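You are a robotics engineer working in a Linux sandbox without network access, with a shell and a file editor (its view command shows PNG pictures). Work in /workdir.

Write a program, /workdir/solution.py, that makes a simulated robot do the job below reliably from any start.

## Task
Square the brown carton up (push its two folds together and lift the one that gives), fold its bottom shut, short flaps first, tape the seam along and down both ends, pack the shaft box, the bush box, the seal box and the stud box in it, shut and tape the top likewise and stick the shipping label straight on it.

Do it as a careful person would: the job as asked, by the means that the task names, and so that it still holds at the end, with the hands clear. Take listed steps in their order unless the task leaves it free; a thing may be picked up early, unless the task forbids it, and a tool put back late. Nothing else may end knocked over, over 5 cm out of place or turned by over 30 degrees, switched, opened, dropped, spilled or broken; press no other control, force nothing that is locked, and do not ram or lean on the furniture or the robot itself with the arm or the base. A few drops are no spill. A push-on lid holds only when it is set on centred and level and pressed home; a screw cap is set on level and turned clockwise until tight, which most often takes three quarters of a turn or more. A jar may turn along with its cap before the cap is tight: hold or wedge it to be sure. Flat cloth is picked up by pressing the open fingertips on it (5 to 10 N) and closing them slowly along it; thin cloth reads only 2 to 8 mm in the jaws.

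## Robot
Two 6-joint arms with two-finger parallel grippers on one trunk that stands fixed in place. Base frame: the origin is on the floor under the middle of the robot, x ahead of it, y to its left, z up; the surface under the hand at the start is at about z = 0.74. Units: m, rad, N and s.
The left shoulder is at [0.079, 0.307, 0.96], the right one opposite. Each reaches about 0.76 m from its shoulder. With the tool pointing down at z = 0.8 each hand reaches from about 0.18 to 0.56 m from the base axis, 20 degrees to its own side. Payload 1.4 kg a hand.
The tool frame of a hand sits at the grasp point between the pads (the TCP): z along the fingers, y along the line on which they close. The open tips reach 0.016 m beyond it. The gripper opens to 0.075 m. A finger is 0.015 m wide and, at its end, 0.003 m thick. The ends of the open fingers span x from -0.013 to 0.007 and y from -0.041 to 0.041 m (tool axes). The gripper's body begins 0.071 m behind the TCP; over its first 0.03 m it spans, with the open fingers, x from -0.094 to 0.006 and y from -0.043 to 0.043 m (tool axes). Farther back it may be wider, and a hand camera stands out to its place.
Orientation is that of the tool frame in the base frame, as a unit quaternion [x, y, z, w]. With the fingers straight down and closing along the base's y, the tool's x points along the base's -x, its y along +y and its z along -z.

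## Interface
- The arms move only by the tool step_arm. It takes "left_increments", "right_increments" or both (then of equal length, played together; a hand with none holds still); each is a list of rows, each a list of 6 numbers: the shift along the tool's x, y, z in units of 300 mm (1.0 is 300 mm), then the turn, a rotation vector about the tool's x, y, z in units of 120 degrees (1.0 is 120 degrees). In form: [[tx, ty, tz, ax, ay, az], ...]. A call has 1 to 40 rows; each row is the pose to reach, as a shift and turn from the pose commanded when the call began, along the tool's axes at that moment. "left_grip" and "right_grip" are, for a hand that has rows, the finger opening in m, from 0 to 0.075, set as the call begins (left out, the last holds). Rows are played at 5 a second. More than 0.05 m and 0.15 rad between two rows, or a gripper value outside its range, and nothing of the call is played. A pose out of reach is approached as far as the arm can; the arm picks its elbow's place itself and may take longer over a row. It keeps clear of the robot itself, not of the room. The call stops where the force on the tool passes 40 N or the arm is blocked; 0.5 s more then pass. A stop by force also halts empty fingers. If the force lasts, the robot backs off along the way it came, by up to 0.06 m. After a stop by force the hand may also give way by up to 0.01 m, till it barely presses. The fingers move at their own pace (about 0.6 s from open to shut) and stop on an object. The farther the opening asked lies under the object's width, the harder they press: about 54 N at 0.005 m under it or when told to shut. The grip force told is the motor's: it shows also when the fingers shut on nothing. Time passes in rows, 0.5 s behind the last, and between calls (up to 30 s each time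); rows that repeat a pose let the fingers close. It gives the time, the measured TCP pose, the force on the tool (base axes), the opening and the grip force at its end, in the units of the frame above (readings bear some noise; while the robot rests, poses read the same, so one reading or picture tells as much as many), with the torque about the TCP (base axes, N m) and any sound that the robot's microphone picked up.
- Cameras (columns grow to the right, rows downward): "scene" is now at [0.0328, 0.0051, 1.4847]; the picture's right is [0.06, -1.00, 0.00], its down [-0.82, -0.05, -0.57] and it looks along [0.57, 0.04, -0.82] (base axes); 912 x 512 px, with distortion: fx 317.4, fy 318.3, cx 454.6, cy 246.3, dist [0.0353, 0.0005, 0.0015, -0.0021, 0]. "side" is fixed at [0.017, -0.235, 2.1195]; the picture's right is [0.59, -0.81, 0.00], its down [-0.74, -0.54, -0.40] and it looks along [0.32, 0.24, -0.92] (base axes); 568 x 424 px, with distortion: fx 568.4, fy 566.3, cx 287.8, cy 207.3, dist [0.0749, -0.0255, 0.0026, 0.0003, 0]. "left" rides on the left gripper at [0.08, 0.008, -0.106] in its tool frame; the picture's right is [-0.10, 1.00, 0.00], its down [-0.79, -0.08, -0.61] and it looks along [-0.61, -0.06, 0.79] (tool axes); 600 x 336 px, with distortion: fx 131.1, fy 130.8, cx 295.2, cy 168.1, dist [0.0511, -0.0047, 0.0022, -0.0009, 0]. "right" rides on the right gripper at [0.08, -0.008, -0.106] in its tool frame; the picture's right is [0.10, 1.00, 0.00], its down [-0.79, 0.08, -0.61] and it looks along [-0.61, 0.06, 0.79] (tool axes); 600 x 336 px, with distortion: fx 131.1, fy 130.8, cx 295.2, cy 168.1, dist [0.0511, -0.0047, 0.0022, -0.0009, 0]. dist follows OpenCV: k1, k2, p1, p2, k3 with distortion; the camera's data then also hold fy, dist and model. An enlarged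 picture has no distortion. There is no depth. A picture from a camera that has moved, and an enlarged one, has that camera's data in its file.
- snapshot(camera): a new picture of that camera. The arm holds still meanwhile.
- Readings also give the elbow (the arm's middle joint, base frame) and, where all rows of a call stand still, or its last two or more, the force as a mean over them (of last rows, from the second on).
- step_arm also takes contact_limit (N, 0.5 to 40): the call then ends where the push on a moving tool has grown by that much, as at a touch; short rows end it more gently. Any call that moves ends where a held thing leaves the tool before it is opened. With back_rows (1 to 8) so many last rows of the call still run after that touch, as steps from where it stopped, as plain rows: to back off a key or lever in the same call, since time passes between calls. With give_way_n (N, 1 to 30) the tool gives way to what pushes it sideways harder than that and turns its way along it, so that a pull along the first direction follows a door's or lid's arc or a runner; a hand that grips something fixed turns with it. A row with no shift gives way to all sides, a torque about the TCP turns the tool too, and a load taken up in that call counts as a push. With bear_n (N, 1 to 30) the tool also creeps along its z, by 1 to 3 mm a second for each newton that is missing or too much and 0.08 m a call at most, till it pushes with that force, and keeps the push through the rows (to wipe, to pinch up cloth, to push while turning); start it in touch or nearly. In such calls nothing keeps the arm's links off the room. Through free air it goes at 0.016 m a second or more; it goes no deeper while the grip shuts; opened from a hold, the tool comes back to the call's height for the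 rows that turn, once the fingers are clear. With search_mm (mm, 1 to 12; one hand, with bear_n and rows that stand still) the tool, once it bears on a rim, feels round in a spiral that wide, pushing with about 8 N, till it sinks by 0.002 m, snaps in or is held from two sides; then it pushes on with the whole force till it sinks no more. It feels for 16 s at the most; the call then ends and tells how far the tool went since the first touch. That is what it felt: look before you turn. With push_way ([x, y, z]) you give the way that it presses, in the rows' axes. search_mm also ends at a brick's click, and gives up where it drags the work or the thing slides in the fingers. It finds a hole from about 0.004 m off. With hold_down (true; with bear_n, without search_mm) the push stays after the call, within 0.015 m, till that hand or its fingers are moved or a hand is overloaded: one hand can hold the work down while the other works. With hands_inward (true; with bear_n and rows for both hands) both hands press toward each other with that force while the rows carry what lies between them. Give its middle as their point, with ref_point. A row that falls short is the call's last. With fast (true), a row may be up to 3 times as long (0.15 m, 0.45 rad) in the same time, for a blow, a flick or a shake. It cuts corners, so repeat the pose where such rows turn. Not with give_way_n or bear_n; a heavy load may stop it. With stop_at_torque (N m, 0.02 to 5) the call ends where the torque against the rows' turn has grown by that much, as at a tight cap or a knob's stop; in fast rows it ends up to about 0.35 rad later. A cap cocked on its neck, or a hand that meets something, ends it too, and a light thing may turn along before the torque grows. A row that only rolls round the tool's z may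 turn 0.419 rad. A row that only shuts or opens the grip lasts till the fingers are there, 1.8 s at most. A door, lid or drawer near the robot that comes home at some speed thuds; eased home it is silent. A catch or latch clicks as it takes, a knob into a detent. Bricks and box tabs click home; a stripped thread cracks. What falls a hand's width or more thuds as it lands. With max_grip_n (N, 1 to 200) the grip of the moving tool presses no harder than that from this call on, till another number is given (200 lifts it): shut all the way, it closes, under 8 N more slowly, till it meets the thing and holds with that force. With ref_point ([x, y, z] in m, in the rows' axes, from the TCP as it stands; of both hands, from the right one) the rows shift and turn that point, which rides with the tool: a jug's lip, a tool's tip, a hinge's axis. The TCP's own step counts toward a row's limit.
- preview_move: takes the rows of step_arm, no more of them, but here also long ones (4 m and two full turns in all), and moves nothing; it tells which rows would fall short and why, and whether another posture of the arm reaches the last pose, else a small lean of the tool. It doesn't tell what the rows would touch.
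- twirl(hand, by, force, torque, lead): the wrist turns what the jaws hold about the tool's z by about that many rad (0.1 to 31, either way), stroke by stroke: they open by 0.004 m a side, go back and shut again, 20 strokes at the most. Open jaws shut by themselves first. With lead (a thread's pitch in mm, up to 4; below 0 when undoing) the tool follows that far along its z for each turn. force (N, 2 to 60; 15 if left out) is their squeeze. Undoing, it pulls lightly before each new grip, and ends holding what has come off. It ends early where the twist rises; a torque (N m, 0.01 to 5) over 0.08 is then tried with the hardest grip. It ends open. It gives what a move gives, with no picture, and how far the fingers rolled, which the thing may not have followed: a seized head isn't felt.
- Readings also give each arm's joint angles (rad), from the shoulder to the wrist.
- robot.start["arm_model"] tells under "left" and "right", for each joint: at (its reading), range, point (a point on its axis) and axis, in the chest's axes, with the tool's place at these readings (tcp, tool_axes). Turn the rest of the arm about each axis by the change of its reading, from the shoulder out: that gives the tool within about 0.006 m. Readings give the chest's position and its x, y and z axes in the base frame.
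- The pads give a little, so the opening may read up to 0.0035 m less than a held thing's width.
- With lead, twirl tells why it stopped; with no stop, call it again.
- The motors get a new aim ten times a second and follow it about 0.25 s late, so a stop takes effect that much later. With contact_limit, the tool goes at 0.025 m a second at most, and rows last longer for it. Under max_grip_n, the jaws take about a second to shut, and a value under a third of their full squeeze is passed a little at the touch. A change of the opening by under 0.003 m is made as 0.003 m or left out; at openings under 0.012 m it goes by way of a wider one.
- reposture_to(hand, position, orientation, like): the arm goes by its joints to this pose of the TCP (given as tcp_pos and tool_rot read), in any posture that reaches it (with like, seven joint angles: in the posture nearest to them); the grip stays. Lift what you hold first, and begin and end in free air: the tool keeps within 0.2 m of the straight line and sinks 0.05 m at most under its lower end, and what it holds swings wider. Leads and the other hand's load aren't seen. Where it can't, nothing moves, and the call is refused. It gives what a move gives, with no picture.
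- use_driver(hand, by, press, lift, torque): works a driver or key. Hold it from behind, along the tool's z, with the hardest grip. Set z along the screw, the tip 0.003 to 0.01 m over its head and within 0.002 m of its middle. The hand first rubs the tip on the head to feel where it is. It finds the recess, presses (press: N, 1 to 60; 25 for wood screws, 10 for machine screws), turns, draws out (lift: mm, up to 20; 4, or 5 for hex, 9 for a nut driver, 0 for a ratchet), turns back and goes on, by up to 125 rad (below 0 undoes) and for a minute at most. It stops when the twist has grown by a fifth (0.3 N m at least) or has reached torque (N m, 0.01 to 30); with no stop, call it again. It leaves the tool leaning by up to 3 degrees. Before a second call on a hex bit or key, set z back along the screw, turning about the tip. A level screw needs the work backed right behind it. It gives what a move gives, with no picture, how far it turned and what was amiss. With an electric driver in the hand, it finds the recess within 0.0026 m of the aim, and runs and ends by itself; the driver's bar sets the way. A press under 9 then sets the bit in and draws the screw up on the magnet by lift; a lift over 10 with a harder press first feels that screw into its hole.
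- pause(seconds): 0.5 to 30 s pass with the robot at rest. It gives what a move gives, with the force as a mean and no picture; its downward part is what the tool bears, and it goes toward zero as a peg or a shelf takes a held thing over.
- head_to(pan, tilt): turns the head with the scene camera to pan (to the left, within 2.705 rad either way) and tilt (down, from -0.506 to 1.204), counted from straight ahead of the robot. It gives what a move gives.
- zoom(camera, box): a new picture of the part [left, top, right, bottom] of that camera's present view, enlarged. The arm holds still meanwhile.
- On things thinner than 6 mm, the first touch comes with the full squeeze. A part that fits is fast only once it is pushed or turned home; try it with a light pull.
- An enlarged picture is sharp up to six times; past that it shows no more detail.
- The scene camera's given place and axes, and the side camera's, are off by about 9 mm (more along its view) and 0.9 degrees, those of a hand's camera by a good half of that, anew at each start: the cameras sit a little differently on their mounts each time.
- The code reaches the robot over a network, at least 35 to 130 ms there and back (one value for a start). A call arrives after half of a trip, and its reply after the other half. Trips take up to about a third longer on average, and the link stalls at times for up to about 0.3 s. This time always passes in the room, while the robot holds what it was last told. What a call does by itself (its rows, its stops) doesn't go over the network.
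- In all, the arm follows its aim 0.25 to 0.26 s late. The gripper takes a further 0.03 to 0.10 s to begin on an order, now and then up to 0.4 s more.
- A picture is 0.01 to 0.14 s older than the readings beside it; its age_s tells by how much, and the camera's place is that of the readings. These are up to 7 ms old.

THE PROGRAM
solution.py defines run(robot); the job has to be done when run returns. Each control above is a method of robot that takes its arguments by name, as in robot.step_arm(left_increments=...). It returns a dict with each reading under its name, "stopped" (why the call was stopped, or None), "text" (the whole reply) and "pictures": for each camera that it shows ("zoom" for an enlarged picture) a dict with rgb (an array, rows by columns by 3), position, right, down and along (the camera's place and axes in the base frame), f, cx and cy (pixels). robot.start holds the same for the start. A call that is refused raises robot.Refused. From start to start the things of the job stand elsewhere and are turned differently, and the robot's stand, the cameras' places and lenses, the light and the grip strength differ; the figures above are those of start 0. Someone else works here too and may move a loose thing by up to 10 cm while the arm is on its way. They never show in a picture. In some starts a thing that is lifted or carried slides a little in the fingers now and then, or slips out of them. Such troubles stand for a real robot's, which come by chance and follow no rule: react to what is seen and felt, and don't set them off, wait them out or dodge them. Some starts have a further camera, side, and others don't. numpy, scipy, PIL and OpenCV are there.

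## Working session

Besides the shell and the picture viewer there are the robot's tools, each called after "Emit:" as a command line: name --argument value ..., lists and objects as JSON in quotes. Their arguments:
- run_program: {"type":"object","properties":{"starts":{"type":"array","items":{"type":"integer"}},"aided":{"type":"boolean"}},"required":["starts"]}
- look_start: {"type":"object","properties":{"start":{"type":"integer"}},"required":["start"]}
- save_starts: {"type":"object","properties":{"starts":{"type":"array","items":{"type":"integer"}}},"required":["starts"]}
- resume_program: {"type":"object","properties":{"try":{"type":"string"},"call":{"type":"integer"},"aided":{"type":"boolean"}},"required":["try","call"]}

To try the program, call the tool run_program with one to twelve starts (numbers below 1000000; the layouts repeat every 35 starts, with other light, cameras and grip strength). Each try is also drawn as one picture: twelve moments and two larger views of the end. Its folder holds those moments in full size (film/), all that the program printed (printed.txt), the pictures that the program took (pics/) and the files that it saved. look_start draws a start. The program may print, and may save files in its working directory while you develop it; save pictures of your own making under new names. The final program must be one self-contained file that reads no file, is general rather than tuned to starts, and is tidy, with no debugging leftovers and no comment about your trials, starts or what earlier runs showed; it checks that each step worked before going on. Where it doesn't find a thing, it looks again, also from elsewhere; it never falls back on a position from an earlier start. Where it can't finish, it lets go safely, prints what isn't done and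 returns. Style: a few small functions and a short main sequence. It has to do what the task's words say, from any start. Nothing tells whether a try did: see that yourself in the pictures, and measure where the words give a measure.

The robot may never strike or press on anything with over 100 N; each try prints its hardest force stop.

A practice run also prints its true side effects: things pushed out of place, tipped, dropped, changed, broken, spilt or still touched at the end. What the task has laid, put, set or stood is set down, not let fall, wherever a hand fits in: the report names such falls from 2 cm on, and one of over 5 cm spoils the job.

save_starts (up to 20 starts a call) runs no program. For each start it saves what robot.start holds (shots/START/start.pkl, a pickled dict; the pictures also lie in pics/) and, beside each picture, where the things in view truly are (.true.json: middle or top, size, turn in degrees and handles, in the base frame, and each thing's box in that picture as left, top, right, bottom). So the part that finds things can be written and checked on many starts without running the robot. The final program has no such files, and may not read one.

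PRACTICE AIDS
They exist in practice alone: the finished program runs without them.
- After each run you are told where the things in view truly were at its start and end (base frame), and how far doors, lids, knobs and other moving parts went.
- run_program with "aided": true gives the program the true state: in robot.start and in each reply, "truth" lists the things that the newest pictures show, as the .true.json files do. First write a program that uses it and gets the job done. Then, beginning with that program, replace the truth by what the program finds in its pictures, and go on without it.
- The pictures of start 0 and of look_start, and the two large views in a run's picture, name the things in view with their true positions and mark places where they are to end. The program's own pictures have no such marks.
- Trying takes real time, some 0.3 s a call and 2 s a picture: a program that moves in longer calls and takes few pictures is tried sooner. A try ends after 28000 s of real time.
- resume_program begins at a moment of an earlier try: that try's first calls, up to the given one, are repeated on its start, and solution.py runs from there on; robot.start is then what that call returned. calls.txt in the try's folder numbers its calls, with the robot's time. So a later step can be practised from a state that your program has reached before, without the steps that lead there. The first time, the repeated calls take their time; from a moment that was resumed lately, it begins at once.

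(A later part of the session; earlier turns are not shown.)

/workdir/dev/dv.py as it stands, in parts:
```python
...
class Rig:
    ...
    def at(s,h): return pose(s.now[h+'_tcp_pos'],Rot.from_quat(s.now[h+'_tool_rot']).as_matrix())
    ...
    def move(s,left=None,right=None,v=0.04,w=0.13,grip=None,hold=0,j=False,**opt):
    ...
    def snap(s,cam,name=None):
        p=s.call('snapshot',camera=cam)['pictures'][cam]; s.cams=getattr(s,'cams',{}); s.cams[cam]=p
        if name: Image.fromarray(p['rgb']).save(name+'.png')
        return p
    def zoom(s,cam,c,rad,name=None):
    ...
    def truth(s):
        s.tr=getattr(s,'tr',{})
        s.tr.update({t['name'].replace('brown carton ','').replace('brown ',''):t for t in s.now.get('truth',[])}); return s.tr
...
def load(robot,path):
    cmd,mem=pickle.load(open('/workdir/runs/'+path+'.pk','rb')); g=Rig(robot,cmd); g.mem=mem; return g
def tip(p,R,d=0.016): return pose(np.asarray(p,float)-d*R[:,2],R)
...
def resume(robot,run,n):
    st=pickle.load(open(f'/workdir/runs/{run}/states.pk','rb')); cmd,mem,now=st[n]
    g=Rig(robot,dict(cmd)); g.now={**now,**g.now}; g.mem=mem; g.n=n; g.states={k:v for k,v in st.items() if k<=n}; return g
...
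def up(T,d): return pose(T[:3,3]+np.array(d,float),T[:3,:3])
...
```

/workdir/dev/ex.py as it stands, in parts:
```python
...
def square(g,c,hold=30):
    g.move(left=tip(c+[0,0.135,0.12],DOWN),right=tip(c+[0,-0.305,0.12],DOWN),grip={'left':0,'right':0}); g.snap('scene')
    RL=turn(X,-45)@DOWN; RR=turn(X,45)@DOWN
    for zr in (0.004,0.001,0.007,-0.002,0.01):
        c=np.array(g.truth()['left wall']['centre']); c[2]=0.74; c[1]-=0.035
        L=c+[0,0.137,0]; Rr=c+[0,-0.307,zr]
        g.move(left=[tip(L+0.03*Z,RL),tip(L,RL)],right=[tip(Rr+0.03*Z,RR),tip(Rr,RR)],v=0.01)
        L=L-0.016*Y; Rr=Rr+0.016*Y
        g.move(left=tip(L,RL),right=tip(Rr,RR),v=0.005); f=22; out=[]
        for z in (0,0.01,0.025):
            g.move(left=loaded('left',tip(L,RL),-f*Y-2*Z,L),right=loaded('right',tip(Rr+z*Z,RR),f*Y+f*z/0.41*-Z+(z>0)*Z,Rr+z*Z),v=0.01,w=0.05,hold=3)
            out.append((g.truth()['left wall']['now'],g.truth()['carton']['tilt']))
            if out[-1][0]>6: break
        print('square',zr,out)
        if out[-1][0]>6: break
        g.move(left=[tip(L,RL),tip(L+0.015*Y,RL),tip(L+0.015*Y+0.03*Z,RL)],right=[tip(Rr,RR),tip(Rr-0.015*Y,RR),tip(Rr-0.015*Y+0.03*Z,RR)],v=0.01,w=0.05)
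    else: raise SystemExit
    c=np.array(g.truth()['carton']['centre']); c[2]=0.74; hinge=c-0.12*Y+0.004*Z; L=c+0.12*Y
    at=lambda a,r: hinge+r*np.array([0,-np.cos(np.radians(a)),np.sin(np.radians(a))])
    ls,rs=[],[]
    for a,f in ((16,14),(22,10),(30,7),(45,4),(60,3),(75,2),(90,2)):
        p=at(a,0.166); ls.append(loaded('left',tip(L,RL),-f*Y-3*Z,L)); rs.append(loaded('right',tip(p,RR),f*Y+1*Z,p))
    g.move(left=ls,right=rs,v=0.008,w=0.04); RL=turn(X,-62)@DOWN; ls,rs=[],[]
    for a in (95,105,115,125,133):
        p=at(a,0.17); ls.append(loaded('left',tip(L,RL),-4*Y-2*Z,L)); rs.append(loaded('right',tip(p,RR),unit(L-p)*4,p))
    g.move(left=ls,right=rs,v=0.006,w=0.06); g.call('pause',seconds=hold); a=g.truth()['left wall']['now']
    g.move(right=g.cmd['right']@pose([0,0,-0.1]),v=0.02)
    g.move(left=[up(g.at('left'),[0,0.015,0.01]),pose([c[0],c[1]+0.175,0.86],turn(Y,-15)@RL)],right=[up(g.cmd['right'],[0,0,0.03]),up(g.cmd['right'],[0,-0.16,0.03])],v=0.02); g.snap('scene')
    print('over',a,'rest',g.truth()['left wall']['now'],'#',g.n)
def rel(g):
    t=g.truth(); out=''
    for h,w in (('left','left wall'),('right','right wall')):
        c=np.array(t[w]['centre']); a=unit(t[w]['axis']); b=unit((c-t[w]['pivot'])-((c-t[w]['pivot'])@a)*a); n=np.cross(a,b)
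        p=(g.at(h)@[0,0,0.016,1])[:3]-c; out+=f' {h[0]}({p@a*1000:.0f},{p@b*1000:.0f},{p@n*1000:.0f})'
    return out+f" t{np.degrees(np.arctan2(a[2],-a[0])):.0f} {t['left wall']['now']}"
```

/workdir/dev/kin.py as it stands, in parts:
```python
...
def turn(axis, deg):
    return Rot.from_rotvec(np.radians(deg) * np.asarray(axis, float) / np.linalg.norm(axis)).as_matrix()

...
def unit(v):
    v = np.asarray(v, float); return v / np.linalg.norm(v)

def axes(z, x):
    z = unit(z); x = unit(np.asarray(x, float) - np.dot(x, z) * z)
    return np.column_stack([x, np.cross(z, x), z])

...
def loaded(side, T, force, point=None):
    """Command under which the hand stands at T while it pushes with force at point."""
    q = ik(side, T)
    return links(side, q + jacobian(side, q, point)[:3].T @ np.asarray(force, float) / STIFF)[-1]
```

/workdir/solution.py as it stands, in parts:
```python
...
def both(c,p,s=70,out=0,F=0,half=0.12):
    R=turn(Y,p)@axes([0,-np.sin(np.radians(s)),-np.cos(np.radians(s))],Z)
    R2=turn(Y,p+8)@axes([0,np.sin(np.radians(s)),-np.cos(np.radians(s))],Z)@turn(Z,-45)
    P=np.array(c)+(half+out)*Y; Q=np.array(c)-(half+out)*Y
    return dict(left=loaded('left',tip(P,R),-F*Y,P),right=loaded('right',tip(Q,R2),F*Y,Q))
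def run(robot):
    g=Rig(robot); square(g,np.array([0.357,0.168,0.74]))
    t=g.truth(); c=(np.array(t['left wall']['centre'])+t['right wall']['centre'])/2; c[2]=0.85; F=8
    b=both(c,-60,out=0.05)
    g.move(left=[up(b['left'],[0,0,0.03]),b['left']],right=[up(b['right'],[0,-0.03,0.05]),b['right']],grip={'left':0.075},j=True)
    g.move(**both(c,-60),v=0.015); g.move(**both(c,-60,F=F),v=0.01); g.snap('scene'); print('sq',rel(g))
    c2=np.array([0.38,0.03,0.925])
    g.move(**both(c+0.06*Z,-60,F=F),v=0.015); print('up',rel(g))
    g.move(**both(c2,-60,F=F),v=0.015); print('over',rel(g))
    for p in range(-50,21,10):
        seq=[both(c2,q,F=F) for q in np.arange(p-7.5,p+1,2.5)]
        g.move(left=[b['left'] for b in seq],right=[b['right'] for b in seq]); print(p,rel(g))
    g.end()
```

Emit:
run_program --starts '[66,101]' --aided true

```text
start 66: the program crashed; ended at 9 s after 5 calls; force stops 0; side effects: spares carton is still touched; spares carton right is still touched; spares carton back is still touched; spares carton left is still touched; picture: runs/027_start66/film.png
truly, at the start (base frame, m): shaft box middle [0.648, 0.315, 0.765], turned 13.0 degrees; brown carton inside top [0.313, 0.167, 0.828], turned -90.0 degrees; bush box middle [0.5, 0.406, 0.757], turned 10.0 degrees; seal box middle [0.57, 0.203, 0.753], turned 54.0 degrees; stud box middle [0.367, 0.39, 0.754], turned -4.0 degrees; shipping label middle [0.3, -0.462, 0.815], turned -118.0 degrees; brown carton back bottom flap middle [0.265, -0.003, 0.752], turned to 0.0 degrees (shut 90.0, open 0.0); brown carton back wall middle [0.359, -0.002, 0.752], turned to 178.0 degrees (shut 90.0, open 0.0); brown carton left bottom flap middle [0.267, 0.202, 0.749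], turned to 0.0 degrees (shut 90.0, open 0.0); brown carton left wall middle [0.357, 0.203, 0.749], turned to 2.0 degrees (shut 90.0, open 0.0); brown carton front bottom flap middle [0.264, 0.167, 0.742], turned to 0.0 degrees (shut 90.0, open 0.0); brown carton back top flap middle [0.452, -0.001, 0.752], turned to 0.0 degrees (shut 90.0, open 0.0); brown carton left top flap middle [0.447, 0.204, 0.749], turned to 0.0 degrees (shut 90.0, open 0.0); brown carton front top flap middle [0.451, 0.168, 0.742], turned to 0.0 degrees (shut 90.0, open 0.0); red tape gun middle [0.48, -0.273, 0.769], turned 5.0 degrees
truly, at the end (base frame, m): shaft box middle [0.648, 0.315, 0.765], turned 13.0 degrees; brown carton inside top [0.313, 0.167, 0.828], turned -89.0 degrees; bush box middle [0.5, 0.406, 0.757], turned 10.0 degrees; seal box middle [0.57, 0.203, 0.753], turned 54.0 degrees; stud box middle [0.367, 0.39, 0.754], turned -4.0 degrees; shipping label middle [0.3, -0.462, 0.815], turned -118.0 degrees; brown carton left wall middle [0.357, 0.203, 0.749], turned to 2.0 degrees (shut 90.0, open 0.0); brown carton right wall middle [0.36, -0.037, 0.745], turned to 2.0 degrees (shut 90.0, open 0.0); brown carton left top flap middle [0.447, 0.204, 0.749], turned to 0.0 degrees (shut 90.0, open 0.0); brown carton back wall middle [0.359, -0.002, 0.752], turned to 178.0 degrees (shut 90.0, open 0.0); brown carton left bottom flap middle [0.267, 0.202, 0.749], turned to 0.0 degrees (shut 90.0, open 0.0); brown carton right bottom flap middle [0.27, -0.038, 0.745], turned to -0.0 degrees (shut 90.0, open 0.0); brown carton front top flap middle [0.452, 0.169, 0.742], turned to 0.0 degrees (shut 90.0, open 0.0); brown carton back top flap middle [0.453, -0.001, 0.752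], turned to 0.0 degrees (shut 90.0, open 0.0); brown carton back bottom flap middle [0.266, -0.003, 0.752], turned to 0.0 degrees (shut 90.0, open 0.0); brown carton front bottom flap middle [0.264, 0.167, 0.742], turned to 0.0 degrees (shut 90.0, open 0.0)
truly, parts that move: brown carton back bottom flap turns from 90 (shut) to 0 (open) degrees: 0 at the start, 0 to 0 on the way, 0 at the end; brown carton back wall turns from 90 (shut) to 0 (open) degrees: 178 at the start, 178 to 178 on the way, 178 at the end; brown carton left bottom flap turns from 90 (shut) to 0 (open) degrees: 0 at the start, 0 to 0 on the way, 0 at the end; brown carton left wall turns from 90 (shut) to 0 (open) degrees: 2 at the start, 2 to 2 on the way, 2 at the end; brown carton front bottom flap turns from 90 (shut) to 0 (open) degrees: 0 at the start, 0 to 0 on the way, 0 at the end; brown carton back top flap turns from 90 (shut) to 0 (open) degrees: 0 at the start, 0 to 0 on the way, 0 at the end; brown carton left top flap turns from 90 (shut) to 0 (open) degrees: 0 at the start, 0 to 0 on the way, 0 at the end; brown carton front top flap turns from 90 (shut) to 0 (open) degrees: 0 at the start, 0 to 0 on the way, 0 at the end
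Traceback (most recent call last):
  File "solution.py", line 9, in run
    g=Rig(robot); square(g,np.array([0.357,0.168,0.74]))
                  ~~~~~~^^^^^^^^^^^^^^^^^^^^^^^^^^^^^^^^
  File "/workdir/dev/ex.py", line 13, in square
    out.append((g.truth()['left wall']['now'],g.truth()['carton']['tilt']))
                                              ~~~~~~~~~^^^^^^^^^^
KeyError: 'carton'

start 101: the program crashed; ended at 10 s after 5 calls; force stops 0; side effects: spares carton is still touched; spares carton right is still touched; spares carton back is still touched; spares carton left is still touched; picture: runs/027_start101/film.png
truly, at the start (base frame, m): shaft box middle [0.648, 0.315, 0.765], turned 13.0 degrees; brown carton inside top [0.313, 0.167, 0.828], turned -90.0 degrees; bush box middle [0.5, 0.406, 0.757], turned 10.0 degrees; seal box middle [0.57, 0.203, 0.753], turned 54.0 degrees; stud box middle [0.367, 0.39, 0.754], turned -4.0 degrees; shipping label middle [0.3, -0.462, 0.815], turned -118.0 degrees; brown carton back bottom flap middle [0.265, -0.003, 0.752], turned to 0.0 degrees (shut 90.0, open 0.0); brown carton back wall middle [0.359, -0.002, 0.752], turned to 178.0 degrees (shut 90.0, open 0.0); brown carton back top flap middle [0.452, -0.001, 0.752], turned to 0.0 degrees (shut 90.0, open 0.0); brown carton left bottom flap middle [0.267, 0.202, 0.749], turned to 0.0 degrees (shut 90.0, open 0.0); brown carton front bottom flap middle [0.264, 0.167, 0.742], turned to 0.0 degrees (shut 90.0, open 0.0); brown carton left wall middle [0.357, 0.203, 0.749], turned to 2.0 degrees (shut 90.0, open 0.0); brown carton left top flap middle [0.447, 0.204, 0.749], turned to 0.0 degrees (shut 90.0, open 0.0); brown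 carton front top flap middle [0.451, 0.168, 0.742], turned to 0.0 degrees (shut 90.0, open 0.0); red tape gun middle [0.48, -0.273, 0.769], turned 5.0 degrees
truly, at the end (base frame, m): shaft box middle [0.648, 0.315, 0.765], turned 13.0 degrees; brown carton inside top [0.314, 0.166, 0.829], turned -89.0 degrees; bush box middle [0.5, 0.406, 0.757], turned 10.0 degrees; seal box middle [0.57, 0.203, 0.753], turned 54.0 degrees; stud box middle [0.367, 0.39, 0.754], turned -4.0 degrees; shipping label middle [0.3, -0.462, 0.815], turned -118.0 degrees; brown carton left wall middle [0.358, 0.202, 0.749], turned to 2.1 degrees (shut 90.0, open 0.0); brown carton right wall middle [0.361, -0.038, 0.745], turned to 2.1 degrees (shut 90.0, open 0.0); brown carton left top flap middle [0.448, 0.203, 0.749], turned to 0.0 degrees (shut 90.0, open 0.0); brown carton back wall middle [0.36, -0.003, 0.752], turned to 177.9 degrees (shut 90.0, open 0.0); brown carton right bottom flap middle [0.271, -0.039, 0.745], turned to -0.0 degrees (shut 90.0, open 0.0); brown carton left bottom flap middle [0.268, 0.201, 0.749], turned to 0.0 degrees (shut 90.0, open 0.0); brown carton front top flap middle [0.452, 0.168, 0.742], turned to 0.0 degrees (shut 90.0, open 0.0); brown carton back bottom flap middle [0.266, -0.004, 0.752], turned to 0.0 degrees (shut 90.0, open 0.0); brown carton back top flap middle [0.454, -0.002, 0.752], turned to 0.0 degrees (shut 90.0, open 0.0); brown carton front bottom flap middle [0.264, 0.166, 0.742], turned to 0.0 degrees (shut 90.0, open 0.0)
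truly, parts that move: brown carton back bottom flap turns from 90 (shut) to 0 (open) degrees: 0 at the start, 0 to 0 on the way, 0 at the end; brown carton back wall turns from 90 (shut) to 0 (open) degrees: 178 at the start, 177.9 to 178 on the way, 177.9 at the end; brown carton back top flap turns from 90 (shut) to 0 (open) degrees: 0 at the start, 0 to 0 on the way, 0 at the end; brown carton left bottom flap turns from 90 (shut) to 0 (open) degrees: 0 at the start, 0 to 0 on the way, 0 at the end; brown carton front bottom flap turns from 90 (shut) to 0 (open) degrees: 0 at the start, 0 to 0 on the way, 0 at the end; brown carton left wall turns from 90 (shut) to 0 (open) degrees: 2 at the start, 2 to 2.1 on the way, 2.1 at the end; brown carton left top flap turns from 90 (shut) to 0 (open) degrees: 0 at the start, 0 to 0 on the way, 0 at the end; brown carton front top flap turns from 90 (shut) to 0 (open) degrees: 0 at the start, 0 to 0 on the way, 0 at the end
Traceback (most recent call last):
  File "solution.py", line 9, in run
    g=Rig(robot); square(g,np.array([0.357,0.168,0.74]))
                  ~~~~~~^^^^^^^^^^^^^^^^^^^^^^^^^^^^^^^^
  File "/workdir/dev/ex.py", line 13, in square
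    out.append((g.truth()['left wall']['now'],g.truth()['carton']['tilt']))
                                              ~~~~~~~~~^^^^^^^^^^
KeyError: 'carton'
```

```bash
cd /workdir; python3 - <<'E'
import pickle
for k,v in pickle.load(open('runs/026_start31/log.pk','rb'))[0][1].items():
    if k=='truth':
        for t in v:
            if 'carton' in t['name']: print({a:b for a,b in t.items() if a in('name','centre','axis','pivot','now','yaw','tilt')})
E
```

```text
{'name': 'brown carton', 'centre': [0.375, 0.03, 0.804], 'yaw': -90.0, 'tilt': 3}
{'name': 'brown carton inside', 'yaw': -90.0}
{'name': 'brown carton right wall', 'centre': [0.38, -0.092, 0.893], 'axis': [-1.0, 0.0, 0.05], 'pivot': [0.376, -0.09, 0.808], 'now': 89.1}
{'name': 'brown carton left wall', 'centre': [0.379, 0.152, 0.889], 'axis': [-1.0, 0.0, 0.05], 'pivot': [0.383, 0.15, 0.974], 'now': 89.1}
{'name': 'brown carton right top flap', 'centre': [0.47, -0.092, 0.889], 'axis': [0.05, 0.0, 1.0], 'pivot': [0.426, -0.092, 0.891], 'now': -0.0}
{'name': 'brown carton left bottom flap', 'centre': [0.289, 0.151, 0.893], 'axis': [0.05, 0.0, 1.0], 'pivot': [0.332, 0.152, 0.891], 'now': 0.0}
{'name': 'brown carton right bottom flap', 'centre': [0.29, -0.092, 0.897], 'axis': [-0.05, 0.0, -1.0], 'pivot': [0.333, -0.092, 0.895], 'now': -0.0}
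{'name': 'brown carton left top flap', 'centre': [0.468, 0.152, 0.885], 'axis': [-0.05, 0.0, -1.0], 'pivot': [0.425, 0.152, 0.887], 'now': 0.3}
{'name': 'brown carton back wall', 'centre': [0.383, 0.03, 0.978], 'axis': [-1.0, 0.0, 0.05], 'pivot': [0.384, -0.09, 0.978], 'now': 91.0}
{'name': 'brown carton back bottom flap', 'centre': [0.29, 0.03, 0.982], 'axis': [0.0, -1.0, 0.02], 'pivot': [0.333, 0.03, 0.98], 'now': 0.0}
{'name': 'brown carton back top flap', 'centre': [0.477, 0.031, 0.973], 'axis': [0.0, 1.0, -0.02], 'pivot': [0.434, 0.03, 0.975], 'now': 0.0}
```

```bash
cd /workdir; cat >> dev/dv.py <<'E'
def frame(g):
    """Tube from the truth: centre c, a toward the bottom end, l toward the left wall, w toward the back wall, shear."""
    t={x['name'].replace('brown carton ',''):x for x in g.now.get('truth',[])}; est=[]
    for k in ('left wall','right wall','back wall'):
        if k not in t: continue
        x=t[k]; c=np.array(x['centre']); a=unit(x['axis']); d=c-x['pivot']; d=unit(d-(d@a)*a)
        if k=='back wall': s=180-x['now']; l=d; w=turn(a,s-180)@l; c=c-0.087*w
        else: s=x['now']; w=d if k=='right wall' else -d; l=turn(a,180-s)@w; c=c+0.122*l*(1 if k=='right wall' else -1)
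        est.append(np.r_[c,a,l,w,s])
    if not est: return None
    e=np.mean(est,0); return dict(c=e[:3],a=unit(e[3:6]),l=unit(e[6:9]),w=unit(e[9:12]),s=e[12])
E
python3 - <<'E'
s=open('/workdir/dev/ex.py').read()
s=s.replace("(g.truth()['left wall']['now'],g.truth()['carton']['tilt'])","(frame(g)['s'].round(1),)")
s=s.replace("c=np.array(g.truth()['carton']['centre']); c[2]=0.74;","f=frame(g); c=f['c']-0.087*f['w']; c[2]=0.74;")
s=s[:s.index('def rel')]+'''def rel(g):
    f=frame(g); out=''
    for h,sg in (('left',1),('right',-1)):
        p=(g.at(h)@[0,0,0.016,1])[:3]-f['c']-sg*0.122*f['l']; out+=f" {h[0]}({p@f['a']*1000:.0f},{p@f['w']*1000:.0f})"
    return out+f" t{np.degrees(np.arctan2(f['a'][2],-f['a'][0])):.0f} s{f['s']:.0f}"
'''
open('/workdir/dev/ex.py','w').write(s)
s=open('/workdir/solution.py').read()
s=s.replace("t=g.truth(); c=(np.array(t['left wall']['centre'])+t['right wall']['centre'])/2;","c=frame(g)['c'];")
open('/workdir/solution.py','w').write(s)
E
```

```text
(no output)
```

Emit:
run_program --starts '[66,101]' --aided true

```text
start 66: the program ran to its end; ended at 62 s after 14 calls; force stops 0; side effects: none; picture: runs/028_start66/film.png
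truly, at the start (base frame, m): shaft box middle [0.648, 0.315, 0.765], turned 13.0 degrees; brown carton inside top [0.313, 0.167, 0.828], turned -90.0 degrees; bush box middle [0.5, 0.406, 0.757], turned 10.0 degrees; seal box middle [0.57, 0.203, 0.753], turned 54.0 degrees; stud box middle [0.367, 0.39, 0.754], turned -4.0 degrees; shipping label middle [0.3, -0.462, 0.815], turned -118.0 degrees; brown carton back bottom flap middle [0.265, -0.003, 0.752], turned to 0.0 degrees (shut 90.0, open 0.0); brown carton back wall middle [0.359, -0.002, 0.752], turned to 178.0 degrees (shut 90.0, open 0.0); brown carton left bottom flap middle [0.267, 0.202, 0.749], turned to 0.0 degrees (shut 90.0, open 0.0); brown carton left wall middle [0.357, 0.203, 0.749], turned to 2.0 degrees (shut 90.0, open 0.0); brown carton front bottom flap middle [0.264, 0.167, 0.742], turned to 0.0 degrees (shut 90.0, open 0.0); brown carton back top flap middle [0.452, -0.001, 0.752], turned to 0.0 degrees (shut 90.0, open 0.0); brown carton left top flap middle [0.447, 0.204, 0.749], turned to 0.0 degrees (shut 90.0, open 0.0); brown carton front top flap middle [0.451, 0.168, 0.742], turned to 0.0 degrees (shut 90.0, open 0.0); red tape gun middle [0.48, -0.273, 0.769], turned 5.0 degrees
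truly, at the end (base frame, m): brown carton middle [0.355, 0.143, 0.742], turned -91.0 degrees; shaft box middle [0.648, 0.315, 0.765], turned 13.0 degrees; brown carton inside top [0.31, 0.144, 0.828], turned -91.0 degrees; bush box middle [0.5, 0.406, 0.757], turned 10.0 degrees; seal box middle [0.57, 0.203, 0.753], turned 54.0 degrees; stud box middle [0.367, 0.39, 0.754], turned -4.0 degrees; shipping label middle [0.3, -0.462, 0.815], turned -118.0 degrees; brown carton left wall middle [0.357, 0.271, 0.828], turned to 93.8 degrees (shut 90.0, open 0.0); brown carton right wall middle [0.353, 0.027, 0.829], turned to 93.8 degrees (shut 90.0, open 0.0); brown carton left bottom flap middle [0.267, 0.272, 0.828], turned to -0.0 degrees (shut 90.0, open 0.0); brown carton left top flap middle [0.447, 0.269, 0.828], turned to 0.5 degrees (shut 90.0, open 0.0); brown carton right top flap middle [0.443, 0.026, 0.828], turned to 0.0 degrees (shut 90.0, open 0.0); brown carton right bottom flap middle [0.263, 0.029, 0.828], turned to 0.0 degrees (shut 90.0, open 0.0); brown carton back wall middle [0.355, 0.155, 0.915], turned to 86.2 degrees (shut 90.0, open 0.0); brown carton back bottom flap middle [0.261, 0.156, 0.915], turned to 0.0 degrees (shut 90.0, open 0.0); brown carton back top flap middle [0.449, 0.153, 0.915], turned to 0.0 degrees (shut 90.0, open 0.0)
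truly, parts that move: brown carton back bottom flap turns from 90 (shut) to 0 (open) degrees: 0 at the start, 0 to 0 on the way, 0 at the end; brown carton back wall turns from 90 (shut) to 0 (open) degrees: 178 at the start, 45 to 178 on the way, 86.2 at the end; brown carton left bottom flap turns from 90 (shut) to 0 (open) degrees: 0 at the start, 0 to 0 on the way, -0 at the end; brown carton left wall turns from 90 (shut) to 0 (open) degrees: 2 at the start, 2 to 135 on the way, 93.8 at the end; brown carton front bottom flap turns from 90 (shut) to 0 (open) degrees: 0 at the start, 0 to 0.1 on the way, 0.1 at the end; brown carton back top flap turns from 90 (shut) to 0 (open) degrees: 0 at the start, 0 to 0 on the way, 0 at the end; brown carton left top flap turns from 90 (shut) to 0 (open) degrees: 0 at the start, 0 to 0.5 on the way, 0.5 at the end; brown carton front top flap turns from 90 (shut) to 0 (open) degrees: 0 at the start, 0 to 1.3 on the way, 1.1 at the end
square 0.004 [(np.float64(2.1),), (np.float64(5.3),), (np.float64(11.1),)]
over 135.0 rest 93.8 # 13
  MARGIN left 9 13 -0.06 [0.3502 0.3346 0.8827] [ 0.6399  0.9708  1.658   1.5973 -1.1962  0.6165]
  STOP 14  ['row 9 (row 9: joint 4 at its end (1 is at the shoulder); short by 0.003 m and 0.052 rad)']

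start 101: the program ran to its end; ended at 63 s after 14 calls; force stops 0; side effects: none; picture: runs/028_start101/film.png
truly, at the start (base frame, m): shaft box middle [0.648, 0.315, 0.765], turned 13.0 degrees; brown carton inside top [0.313, 0.167, 0.828], turned -90.0 degrees; bush box middle [0.5, 0.406, 0.757], turned 10.0 degrees; seal box middle [0.57, 0.203, 0.753], turned 54.0 degrees; stud box middle [0.367, 0.39, 0.754], turned -4.0 degrees; shipping label middle [0.3, -0.462, 0.815], turned -118.0 degrees; brown carton back bottom flap middle [0.265, -0.003, 0.752], turned to 0.0 degrees (shut 90.0, open 0.0); brown carton back wall middle [0.359, -0.002, 0.752], turned to 178.0 degrees (shut 90.0, open 0.0); brown carton back top flap middle [0.452, -0.001, 0.752], turned to 0.0 degrees (shut 90.0, open 0.0); brown carton left bottom flap middle [0.267, 0.202, 0.749], turned to 0.0 degrees (shut 90.0, open 0.0); brown carton front bottom flap middle [0.264, 0.167, 0.742], turned to 0.0 degrees (shut 90.0, open 0.0); brown carton left wall middle [0.357, 0.203, 0.749], turned to 2.0 degrees (shut 90.0, open 0.0); brown carton left top flap middle [0.447, 0.204, 0.749], turned to 0.0 degrees (shut 90.0, open 0.0); brown carton front top flap middle [0.451, 0.168, 0.742], turned to 0.0 degrees (shut 90.0, open 0.0); red tape gun middle [0.48, -0.273, 0.769], turned 5.0 degrees
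truly, at the end (base frame, m): brown carton middle [0.352, 0.143, 0.742], turned -91.0 degrees; shaft box middle [0.648, 0.315, 0.765], turned 13.0 degrees; brown carton inside top [0.307, 0.144, 0.828], turned -91.0 degrees; bush box middle [0.5, 0.406, 0.757], turned 10.0 degrees; seal box middle [0.57, 0.203, 0.753], turned 54.0 degrees; stud box middle [0.367, 0.39, 0.754], turned -4.0 degrees; shipping label middle [0.3, -0.462, 0.815], turned -118.0 degrees; brown carton left wall middle [0.355, 0.271, 0.828], turned to 93.8 degrees (shut 90.0, open 0.0); brown carton right wall middle [0.349, 0.027, 0.829], turned to 93.8 degrees (shut 90.0, open 0.0); brown carton left bottom flap middle [0.265, 0.273, 0.828], turned to -0.0 degrees (shut 90.0, open 0.0); brown carton left top flap middle [0.445, 0.268, 0.828], turned to -0.0 degrees (shut 90.0, open 0.0); brown carton right top flap middle [0.439, 0.025, 0.828], turned to 0.0 degrees (shut 90.0, open 0.0); brown carton right bottom flap middle [0.259, 0.029, 0.828], turned to 0.0 degrees (shut 90.0, open 0.0); brown carton back wall middle [0.352, 0.155, 0.915], turned to 86.2 degrees (shut 90.0, open 0.0); brown carton back bottom flap middle [0.258, 0.157, 0.915], turned to 0.0 degrees (shut 90.0, open 0.0); brown carton back top flap middle [0.446, 0.152, 0.915], turned to 0.0 degrees (shut 90.0, open 0.0)
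truly, parts that move: brown carton back bottom flap turns from 90 (shut) to 0 (open) degrees: 0 at the start, 0 to 0 on the way, 0 at the end; brown carton back wall turns from 90 (shut) to 0 (open) degrees: 178 at the start, 45 to 178 on the way, 86.2 at the end; brown carton back top flap turns from 90 (shut) to 0 (open) degrees: 0 at the start, 0 to 0 on the way, 0 at the end; brown carton left bottom flap turns from 90 (shut) to 0 (open) degrees: 0 at the start, 0 to 0 on the way, -0 at the end; brown carton front bottom flap turns from 90 (shut) to 0 (open) degrees: 0 at the start, 0 to 0 on the way, 0 at the end; brown carton left wall turns from 90 (shut) to 0 (open) degrees: 2 at the start, 2 to 135 on the way, 93.8 at the end; brown carton left top flap turns from 90 (shut) to 0 (open) degrees: 0 at the start, 0 to 0 on the way, -0 at the end; brown carton front top flap turns from 90 (shut) to 0 (open) degrees: 0 at the start, 0 to 1.1 on the way, 1.1 at the end
square 0.004 [(np.float64(2.1),), (np.float64(5.1),), (np.float64(10.7),)]
over 135.0 rest 93.8 # 13
  MARGIN left 9 13 -0.06 [0.3472 0.3346 0.8827] [ 0.6452  0.9662  1.6708  1.5953 -1.1915  0.6231]
  STOP 14  ['row 9 (row 9: joint 4 at its end (1 is at the shoulder); short by 0.003 m and 0.052 rad)']
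```

```bash
cd /workdir; python3 - <<'E'
s=open('/workdir/solution.py').read()
s=s.replace("g=Rig(robot); square(g,np.array([0.357,0.168,0.74]))","g=resume(robot,'028_start66',13); g.lax=1; g.snap('scene')")
s=s.replace("left=[up(b['left'],[0,0,0.03]),b['left']]","left=[up(both(c,-45,s=60,out=0.05)['left'],[0,0,0.015]),b['left']]")
open('/workdir/solution.py','w').write(s)
E
```

```text
(no output)
```

Emit:
resume_program --try "028_start66" --call 13 --aided true

```text
start 66: the program ran to its end; ended at 82 s after 15 calls; force stops 0; side effects: spares carton back is still touched; picture: runs/029_start66/film.png
truly, at the start (base frame, m): shaft box middle [0.648, 0.315, 0.765], turned 13.0 degrees; brown carton inside top [0.313, 0.167, 0.828], turned -90.0 degrees; bush box middle [0.5, 0.406, 0.757], turned 10.0 degrees; seal box middle [0.57, 0.203, 0.753], turned 54.0 degrees; stud box middle [0.367, 0.39, 0.754], turned -4.0 degrees; shipping label middle [0.3, -0.462, 0.815], turned -118.0 degrees; brown carton back bottom flap middle [0.265, -0.003, 0.752], turned to 0.0 degrees (shut 90.0, open 0.0); brown carton back wall middle [0.359, -0.002, 0.752], turned to 178.0 degrees (shut 90.0, open 0.0); brown carton left bottom flap middle [0.267, 0.202, 0.749], turned to 0.0 degrees (shut 90.0, open 0.0); brown carton left wall middle [0.357, 0.203, 0.749], turned to 2.0 degrees (shut 90.0, open 0.0); brown carton front bottom flap middle [0.264, 0.167, 0.742], turned to 0.0 degrees (shut 90.0, open 0.0); brown carton back top flap middle [0.452, -0.001, 0.752], turned to 0.0 degrees (shut 90.0, open 0.0); brown carton left top flap middle [0.447, 0.204, 0.749], turned to 0.0 degrees (shut 90.0, open 0.0); brown carton front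 top flap middle [0.451, 0.168, 0.742], turned to 0.0 degrees (shut 90.0, open 0.0); red tape gun middle [0.48, -0.273, 0.769], turned 5.0 degrees
truly, at the end (base frame, m): shaft box middle [0.648, 0.315, 0.765], turned 13.0 degrees; brown carton inside top [0.323, 0.013, 0.828], turned -95.0 degrees; bush box middle [0.5, 0.406, 0.757], turned 10.0 degrees; seal box middle [0.57, 0.203, 0.753], turned 54.0 degrees; stud box middle [0.365, 0.355, 0.754], turned -15.0 degrees; shipping label middle [0.3, -0.462, 0.815], turned -118.0 degrees; brown carton left wall middle [0.378, 0.133, 0.829], turned to 91.6 degrees (shut 90.0, open 0.0); brown carton back wall middle [0.368, 0.014, 0.915], turned to 88.4 degrees (shut 90.0, open 0.0); brown carton right wall middle [0.357, -0.11, 0.829], turned to 91.6 degrees (shut 90.0, open 0.0); brown carton right top flap middle [0.447, -0.118, 0.829], turned to 0.0 degrees (shut 90.0, open 0.0); brown carton back top flap middle [0.461, 0.006, 0.915], turned to 0.3 degrees (shut 90.0, open 0.0); brown carton left top flap middle [0.468, 0.125, 0.829], turned to 0.5 degrees (shut 90.0, open 0.0); brown carton left bottom flap middle [0.289, 0.141, 0.829], turned to 0.0 degrees (shut 90.0, open 0.0); brown carton right bottom flap middle [0.268, -0.102, 0.829], turned to 0.0 degrees (shut 90.0, open 0.0); brown carton back bottom flap middle [0.275, 0.022, 0.915], turned to 0.1 degrees (shut 90.0, open 0.0); brown carton front top flap middle [0.461, 0.001, 0.742], turned to 0.9 degrees (shut 90.0, open 0.0)
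truly, parts that move: brown carton back bottom flap turns from 90 (shut) to 0 (open) degrees: 0 at the start, 0 to 0.1 on the way, 0.1 at the end; brown carton back wall turns from 90 (shut) to 0 (open) degrees: 178 at the start, 45 to 178 on the way, 88.4 at the end; brown carton left bottom flap turns from 90 (shut) to 0 (open) degrees: 0 at the start, 0 to 0 on the way, 0 at the end; brown carton left wall turns from 90 (shut) to 0 (open) degrees: 2 at the start, 2 to 135 on the way, 91.6 at the end; brown carton front bottom flap turns from 90 (shut) to 0 (open) degrees: 0 at the start, 0 to 0.1 on the way, 0.1 at the end; brown carton back top flap turns from 90 (shut) to 0 (open) degrees: 0 at the start, 0 to 0.3 on the way, 0.3 at the end; brown carton left top flap turns from 90 (shut) to 0 (open) degrees: 0 at the start, 0 to 0.5 on the way, 0.5 at the end; brown carton front top flap turns from 90 (shut) to 0 (open) degrees: 0 at the start, 0 to 1.3 on the way, 0.9 at the end
sq  l(2,19) r(-1,25) t0 s91
up  l(2,21) r(-1,26) t-1 s89
over  l(-2,22) r(-2,21) t1 s88
-50  l(-3,21) r(-2,19) t12 s88
-40  l(-2,20) r(9,37) t21 s91
-30  l(7,96) r(-15,104) t0 s91
-20  l(6,98) r(-13,104) t0 s91
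-10  l(6,98) r(-14,103) t0 s91
0  l(4,98) r(-14,105) t0 s91
10  l(4,97) r(-15,106) t0 s91
20  l(3,97) r(-17,107) t0 s92
```

```bash
cd /workdir; cat runs/029_start66/calls.txt | tail -15 | cut -c1-100; cat > solution.py <<'E'
import sys; sys.path.insert(0,'/workdir/dev')
from ex import *
def both(c,p,s=70,out=0,F=0,half=0.12):
    R=turn(Y,p)@axes([0,-np.sin(np.radians(s)),-np.cos(np.radians(s))],Z)
    R2=turn(Y,p+8)@axes([0,np.sin(np.radians(s)),-np.cos(np.radians(s))],Z)@turn(Z,-45)
    P=np.array(c)+(half+out)*Y; Q=np.array(c)-(half+out)*Y
    return dict(left=loaded('left',tip(P,R),-F*Y,P),right=loaded('right',tip(Q,R2),F*Y,Q))
def run(robot):
    g=resume(robot,'029_start66',20); g.lax=1; F=8
    c2=np.array([0.43,0.03,0.95])
    g.move(**both(c2,-60,F=F),v=0.015); g.snap('scene'); print('over',rel(g))
    for p in range(-55,11,5):
        seq=[both(c2,q,F=F) for q in np.arange(p-2.5,p+1,2.5)]
        g.move(left=[b['left'] for b in seq],right=[b['right'] for b in seq]); print(p,rel(g))
        if p==-45: g.zoom('scene',c2,0.3,'a'); g.snap('left','b'); g.snap('right','c'); g.snap('scene')
    g.end()
E
```

```text
14 59.6 s snapshot
15 63.8 s step_arm
16 65.2 s step_arm
17 66.2 s step_arm
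18 66.2 s snapshot
19 67.8 s step_arm
20 70.1 s step_arm
21 71.5 s step_arm
22 73.1 s step_arm
23 74.4 s step_arm
24 75.8 s step_arm
25 77.2 s step_arm
26 78.5 s step_arm
27 79.9 s step_arm
28 81.5 s step_arm
```

Emit:
resume_program --try "029_start66" --call 20 --aided true

```text
start 66: the program ran to its end; ended at 87 s after 20 calls; force stops 0; side effects: none; picture: runs/030_start66/film.png
truly, at the start (base frame, m): shaft box middle [0.648, 0.315, 0.765], turned 13.0 degrees; brown carton inside top [0.313, 0.167, 0.828], turned -90.0 degrees; bush box middle [0.5, 0.406, 0.757], turned 10.0 degrees; seal box middle [0.57, 0.203, 0.753], turned 54.0 degrees; stud box middle [0.367, 0.39, 0.754], turned -4.0 degrees; shipping label middle [0.3, -0.462, 0.815], turned -118.0 degrees; brown carton back bottom flap middle [0.265, -0.003, 0.752], turned to 0.0 degrees (shut 90.0, open 0.0); brown carton back wall middle [0.359, -0.002, 0.752], turned to 178.0 degrees (shut 90.0, open 0.0); brown carton left bottom flap middle [0.267, 0.202, 0.749], turned to 0.0 degrees (shut 90.0, open 0.0); brown carton left wall middle [0.357, 0.203, 0.749], turned to 2.0 degrees (shut 90.0, open 0.0); brown carton front bottom flap middle [0.264, 0.167, 0.742], turned to 0.0 degrees (shut 90.0, open 0.0); brown carton back top flap middle [0.452, -0.001, 0.752], turned to 0.0 degrees (shut 90.0, open 0.0); brown carton left top flap middle [0.447, 0.204, 0.749], turned to 0.0 degrees (shut 90.0, open 0.0); brown carton front top flap middle [0.451, 0.168, 0.742], turned to 0.0 degrees (shut 90.0, open 0.0); red tape gun middle [0.48, -0.273, 0.769], turned 5.0 degrees
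truly, at the end (base frame, m): brown carton middle [0.393, 0.027, 0.742], turned -103.0 degrees; shaft box middle [0.648, 0.315, 0.765], turned 13.0 degrees; brown carton inside top [0.35, 0.037, 0.828], turned -103.0 degrees; bush box middle [0.5, 0.406, 0.757], turned 10.0 degrees; seal box middle [0.57, 0.203, 0.753], turned 54.0 degrees; stud box middle [0.365, 0.355, 0.754], turned -15.0 degrees; shipping label middle [0.3, -0.462, 0.815], turned -118.0 degrees; brown carton back top flap middle [0.482, -0.005, 0.915], turned to 0.1 degrees (shut 90.0, open 0.0); brown carton back wall middle [0.391, 0.016, 0.915], turned to 93.8 degrees (shut 90.0, open 0.0); brown carton left wall middle [0.419, 0.14, 0.829], turned to 86.2 degrees (shut 90.0, open 0.0); brown carton right top flap middle [0.452, -0.117, 0.828], turned to 0.0 degrees (shut 90.0, open 0.0); brown carton right wall middle [0.364, -0.097, 0.828], turned to 86.2 degrees (shut 90.0, open 0.0); brown carton left top flap middle [0.507, 0.12, 0.829], turned to 0.5 degrees (shut 90.0, open 0.0); brown carton left bottom flap middle [0.332, 0.161, 0.829], turned to 0.0 degrees (shut 90.0, open 0.0); brown carton back bottom flap middle [0.299, 0.037, 0.915], turned to 0.2 degrees (shut 90.0, open 0.0); brown carton right bottom flap middle [0.277, -0.077, 0.828], turned to 0.0 degrees (shut 90.0, open 0.0)
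truly, parts that move: brown carton back bottom flap turns from 90 (shut) to 0 (open) degrees: 0 at the start, 0 to 0.2 on the way, 0.2 at the end; brown carton back wall turns from 90 (shut) to 0 (open) degrees: 178 at the start, 86.2 to 178 on the way, 93.8 at the end; brown carton left bottom flap turns from 90 (shut) to 0 (open) degrees: 0 at the start, 0 to 0 on the way, 0 at the end; brown carton left wall turns from 90 (shut) to 0 (open) degrees: 2 at the start, 2 to 93.8 on the way, 86.2 at the end; brown carton front bottom flap turns from 90 (shut) to 0 (open) degrees: 0 at the start, 0 to 0.1 on the way, 0.1 at the end; brown carton back top flap turns from 90 (shut) to 0 (open) degrees: 0 at the start, 0 to 0.1 on the way, 0.1 at the end; brown carton left top flap turns from 90 (shut) to 0 (open) degrees: 0 at the start, 0 to 0.5 on the way, 0.5 at the end; brown carton front top flap turns from 90 (shut) to 0 (open) degrees: 0 at the start, 0 to 0 on the way, 0 at the end
over  l(-2,22) r(-3,20) t1 s88
-55  l(-3,22) r(-3,19) t6 s88
-50  l(-2,22) r(-3,18) t12 s88
-45  l(-2,21) r(-3,16) t16 s87
-40  l(-2,20) r(-2,17) t20 s87
-35  l(-12,84) r(-31,121) t2 s93
-30  l(-2,120) r(-52,126) t0 s86
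-25  l(-2,123) r(-51,126) t0 s86
-20  l(-3,122) r(-51,126) t0 s86
-15  l(-3,123) r(-52,126) t0 s86
-10  l(-3,123) r(-52,127) t0 s86
-5  l(-3,123) r(-52,125) t0 s86
0  l(-5,124) r(-52,127) t0 s86
5  l(-6,124) r(-53,127) t0 s86
10  l(-5,124) r(-54,127) t0 s86
```

```bash
cd /workdir; cat > solution.py <<'E'
import sys; sys.path.insert(0,'/workdir/dev')
from ex import *
def both(c,p,s=65,out=0,F=0,half=0.12):
    R=turn(Y,p)@axes([0,-np.sin(np.radians(s)),-np.cos(np.radians(s))],Z)
    R2=turn(Y,p)@axes([0,np.sin(np.radians(s)),-np.cos(np.radians(s))],Z)
    P=np.array(c)+(half+out)*Y; Q=np.array(c)-(half+out)*Y
    return dict(left=loaded('left',tip(P-0.005*R[:,0],R),-F*Y,P),right=loaded('right',tip(Q-0.005*R2[:,0],R2),F*Y,Q))
def run(robot):
    g=resume(robot,'022_start31',60); g.lax=1; F=10; g.snap('scene')
    c=frame(g)['c']; c[2]=0.829; p0=-50
    g.move(left=up(g.cmd['left'],[0,0.05,0.01]),right=up(g.cmd['right'],[0,-0.09,0.01]))
    b=both(c,p0,out=0.04)
    g.move(left=[up(both(c,-40,s=55,out=0.05)['left'],[0,0,0.05]),b['left']],right=[up(both(c,-40,s=55,out=0.05)['right'],[0,0,0.08]),b['right']],grip={'right':0.075},j=True)
    g.move(**both(c,p0),v=0.015); g.move(**both(c,p0,F=F),v=0.01); g.snap('scene'); print('sq',rel(g)); g.zoom('scene',c,0.25,'a')
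    c2=np.array([0.40,0.03,0.915])
    g.move(**both(c2,p0,F=F),v=0.015); print('over',rel(g))
    for p in range(p0+10,31,10):
        seq=[both(c2,q,F=F) for q in np.arange(p-7.5,p+1,2.5)]
        g.move(left=[b['left'] for b in seq],right=[b['right'] for b in seq]); print(p,rel(g))
    g.zoom('scene',c2,0.25,'b')
    g.end()
E
```

```text
(no output)
```

Emit:
resume_program --try "022_start31" --call 60 --aided true

```text
start 31: the program ran to its end; ended at 205 s after 17 calls; force stops 0; side effects: spares carton left is still touched; spares carton left top is still touched; spares carton back top is still touched; spares carton right top is still touched; picture: runs/031_start31/film.png
truly, at the start (base frame, m): brown carton middle [0.357, 0.168, 0.742], turned -90.0 degrees; shaft box middle [0.648, 0.315, 0.765], turned 13.0 degrees; brown carton inside top [0.313, 0.167, 0.828], turned -90.0 degrees; bush box middle [0.5, 0.406, 0.757], turned 10.0 degrees; seal box middle [0.57, 0.203, 0.753], turned 54.0 degrees; stud box middle [0.367, 0.39, 0.754], turned -4.0 degrees; shipping label middle [0.3, -0.462, 0.815], turned -118.0 degrees; brown carton back bottom flap middle [0.265, -0.003, 0.752], turned to 0.0 degrees (shut 90.0, open 0.0); brown carton back wall middle [0.359, -0.002, 0.752], turned to 178.0 degrees (shut 90.0, open 0.0); brown carton left bottom flap middle [0.267, 0.202, 0.749], turned to 0.0 degrees (shut 90.0, open 0.0); brown carton left wall middle [0.357, 0.203, 0.749], turned to 2.0 degrees (shut 90.0, open 0.0); brown carton back top flap middle [0.452, -0.001, 0.752], turned to 0.0 degrees (shut 90.0, open 0.0); brown carton front bottom flap middle [0.264, 0.167, 0.742], turned to 0.0 degrees (shut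 90.0, open 0.0); brown carton left top flap middle [0.447, 0.204, 0.749], turned to 0.0 degrees (shut 90.0, open 0.0); brown carton front top flap middle [0.451, 0.168, 0.742], turned to 0.0 degrees (shut 90.0, open 0.0); red tape gun middle [0.48, -0.273, 0.769], turned 5.0 degrees
truly, at the end (base frame, m): brown carton middle [0.352, 0.004, 0.774], turned -84.0 degrees; shaft box middle [0.648, 0.315, 0.765], turned 13.0 degrees; brown carton inside top [0.31, -0.023, 0.857], turned -84.0 degrees; bush box middle [0.5, 0.406, 0.757], turned 10.0 degrees; seal box middle [0.57, 0.203, 0.753], turned 54.0 degrees; stud box middle [0.366, 0.389, 0.754], turned -4.0 degrees; shipping label middle [0.3, -0.462, 0.815], turned -118.0 degrees; brown carton left top flap middle [0.429, 0.138, 0.892], turned to 3.0 degrees (shut 90.0, open 0.0); brown carton left wall middle [0.34, 0.131, 0.892], turned to 112.9 degrees (shut 90.0, open 0.0); brown carton right top flap middle [0.452, -0.093, 0.828], turned to 0.0 degrees (shut 90.0, open 0.0); brown carton right wall middle [0.363, -0.102, 0.828], turned to 112.9 degrees (shut 90.0, open 0.0); brown carton back top flap middle [0.444, 0.034, 0.946], turned to 0.4 degrees (shut 90.0, open 0.0); brown carton back wall middle [0.35, 0.025, 0.946], turned to 67.1 degrees (shut 90.0, open 0.0); brown carton left bottom flap middle [0.25, 0.122, 0.892], turned to 0.0 degrees (shut 90.0, open 0.0); brown carton right bottom flap middle [0.273, -0.111, 0.828], turned to -0.0 degrees (shut 90.0, open 0.0); brown carton back bottom flap middle [0.257, 0.016, 0.946], turned to 0.2 degrees (shut 90.0, open 0.0)
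truly, parts that move: brown carton back bottom flap turns from 90 (shut) to 0 (open) degrees: 0 at the start, 0 to 0.2 on the way, 0.2 at the end; brown carton back wall turns from 90 (shut) to 0 (open) degrees: 178 at the start, 63.5 to 178 on the way, 67.1 at the end; brown carton left bottom flap turns from 90 (shut) to 0 (open) degrees: 0 at the start, 0 to 0 on the way, 0 at the end; brown carton left wall turns from 90 (shut) to 0 (open) degrees: 2 at the start, 2 to 116.5 on the way, 112.9 at the end; brown carton back top flap turns from 90 (shut) to 0 (open) degrees: 0 at the start, 0 to 0.4 on the way, 0.4 at the end; brown carton front bottom flap turns from 90 (shut) to 0 (open) degrees: 0 at the start, 0 to 0.1 on the way, 0.1 at the end; brown carton left top flap turns from 90 (shut) to 0 (open) degrees: 0 at the start, 0 to 3 on the way, 3 at the end; brown carton front top flap turns from 90 (shut) to 0 (open) degrees: 0 at the start, 0 to 0 on the way, 0 at the end
sq  l(-6,-3) r(-1,1) t0 s89
over  l(-7,-1) r(-0,3) t1 s88
-40  l(-9,-5) r(-25,87) t0 s116
-30  l(-13,1) r(-25,92) t0 s116
-20  l(-14,8) r(-26,95) t0 s116
-10  l(-20,9) r(-27,96) t0 s116
0  l(-29,14) r(-28,96) t0 s114
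10  l(-38,17) r(-31,98) t0 s114
20  l(-47,19) r(-34,103) t0 s113
30  l(-55,21) r(-36,107) t0 s113
```

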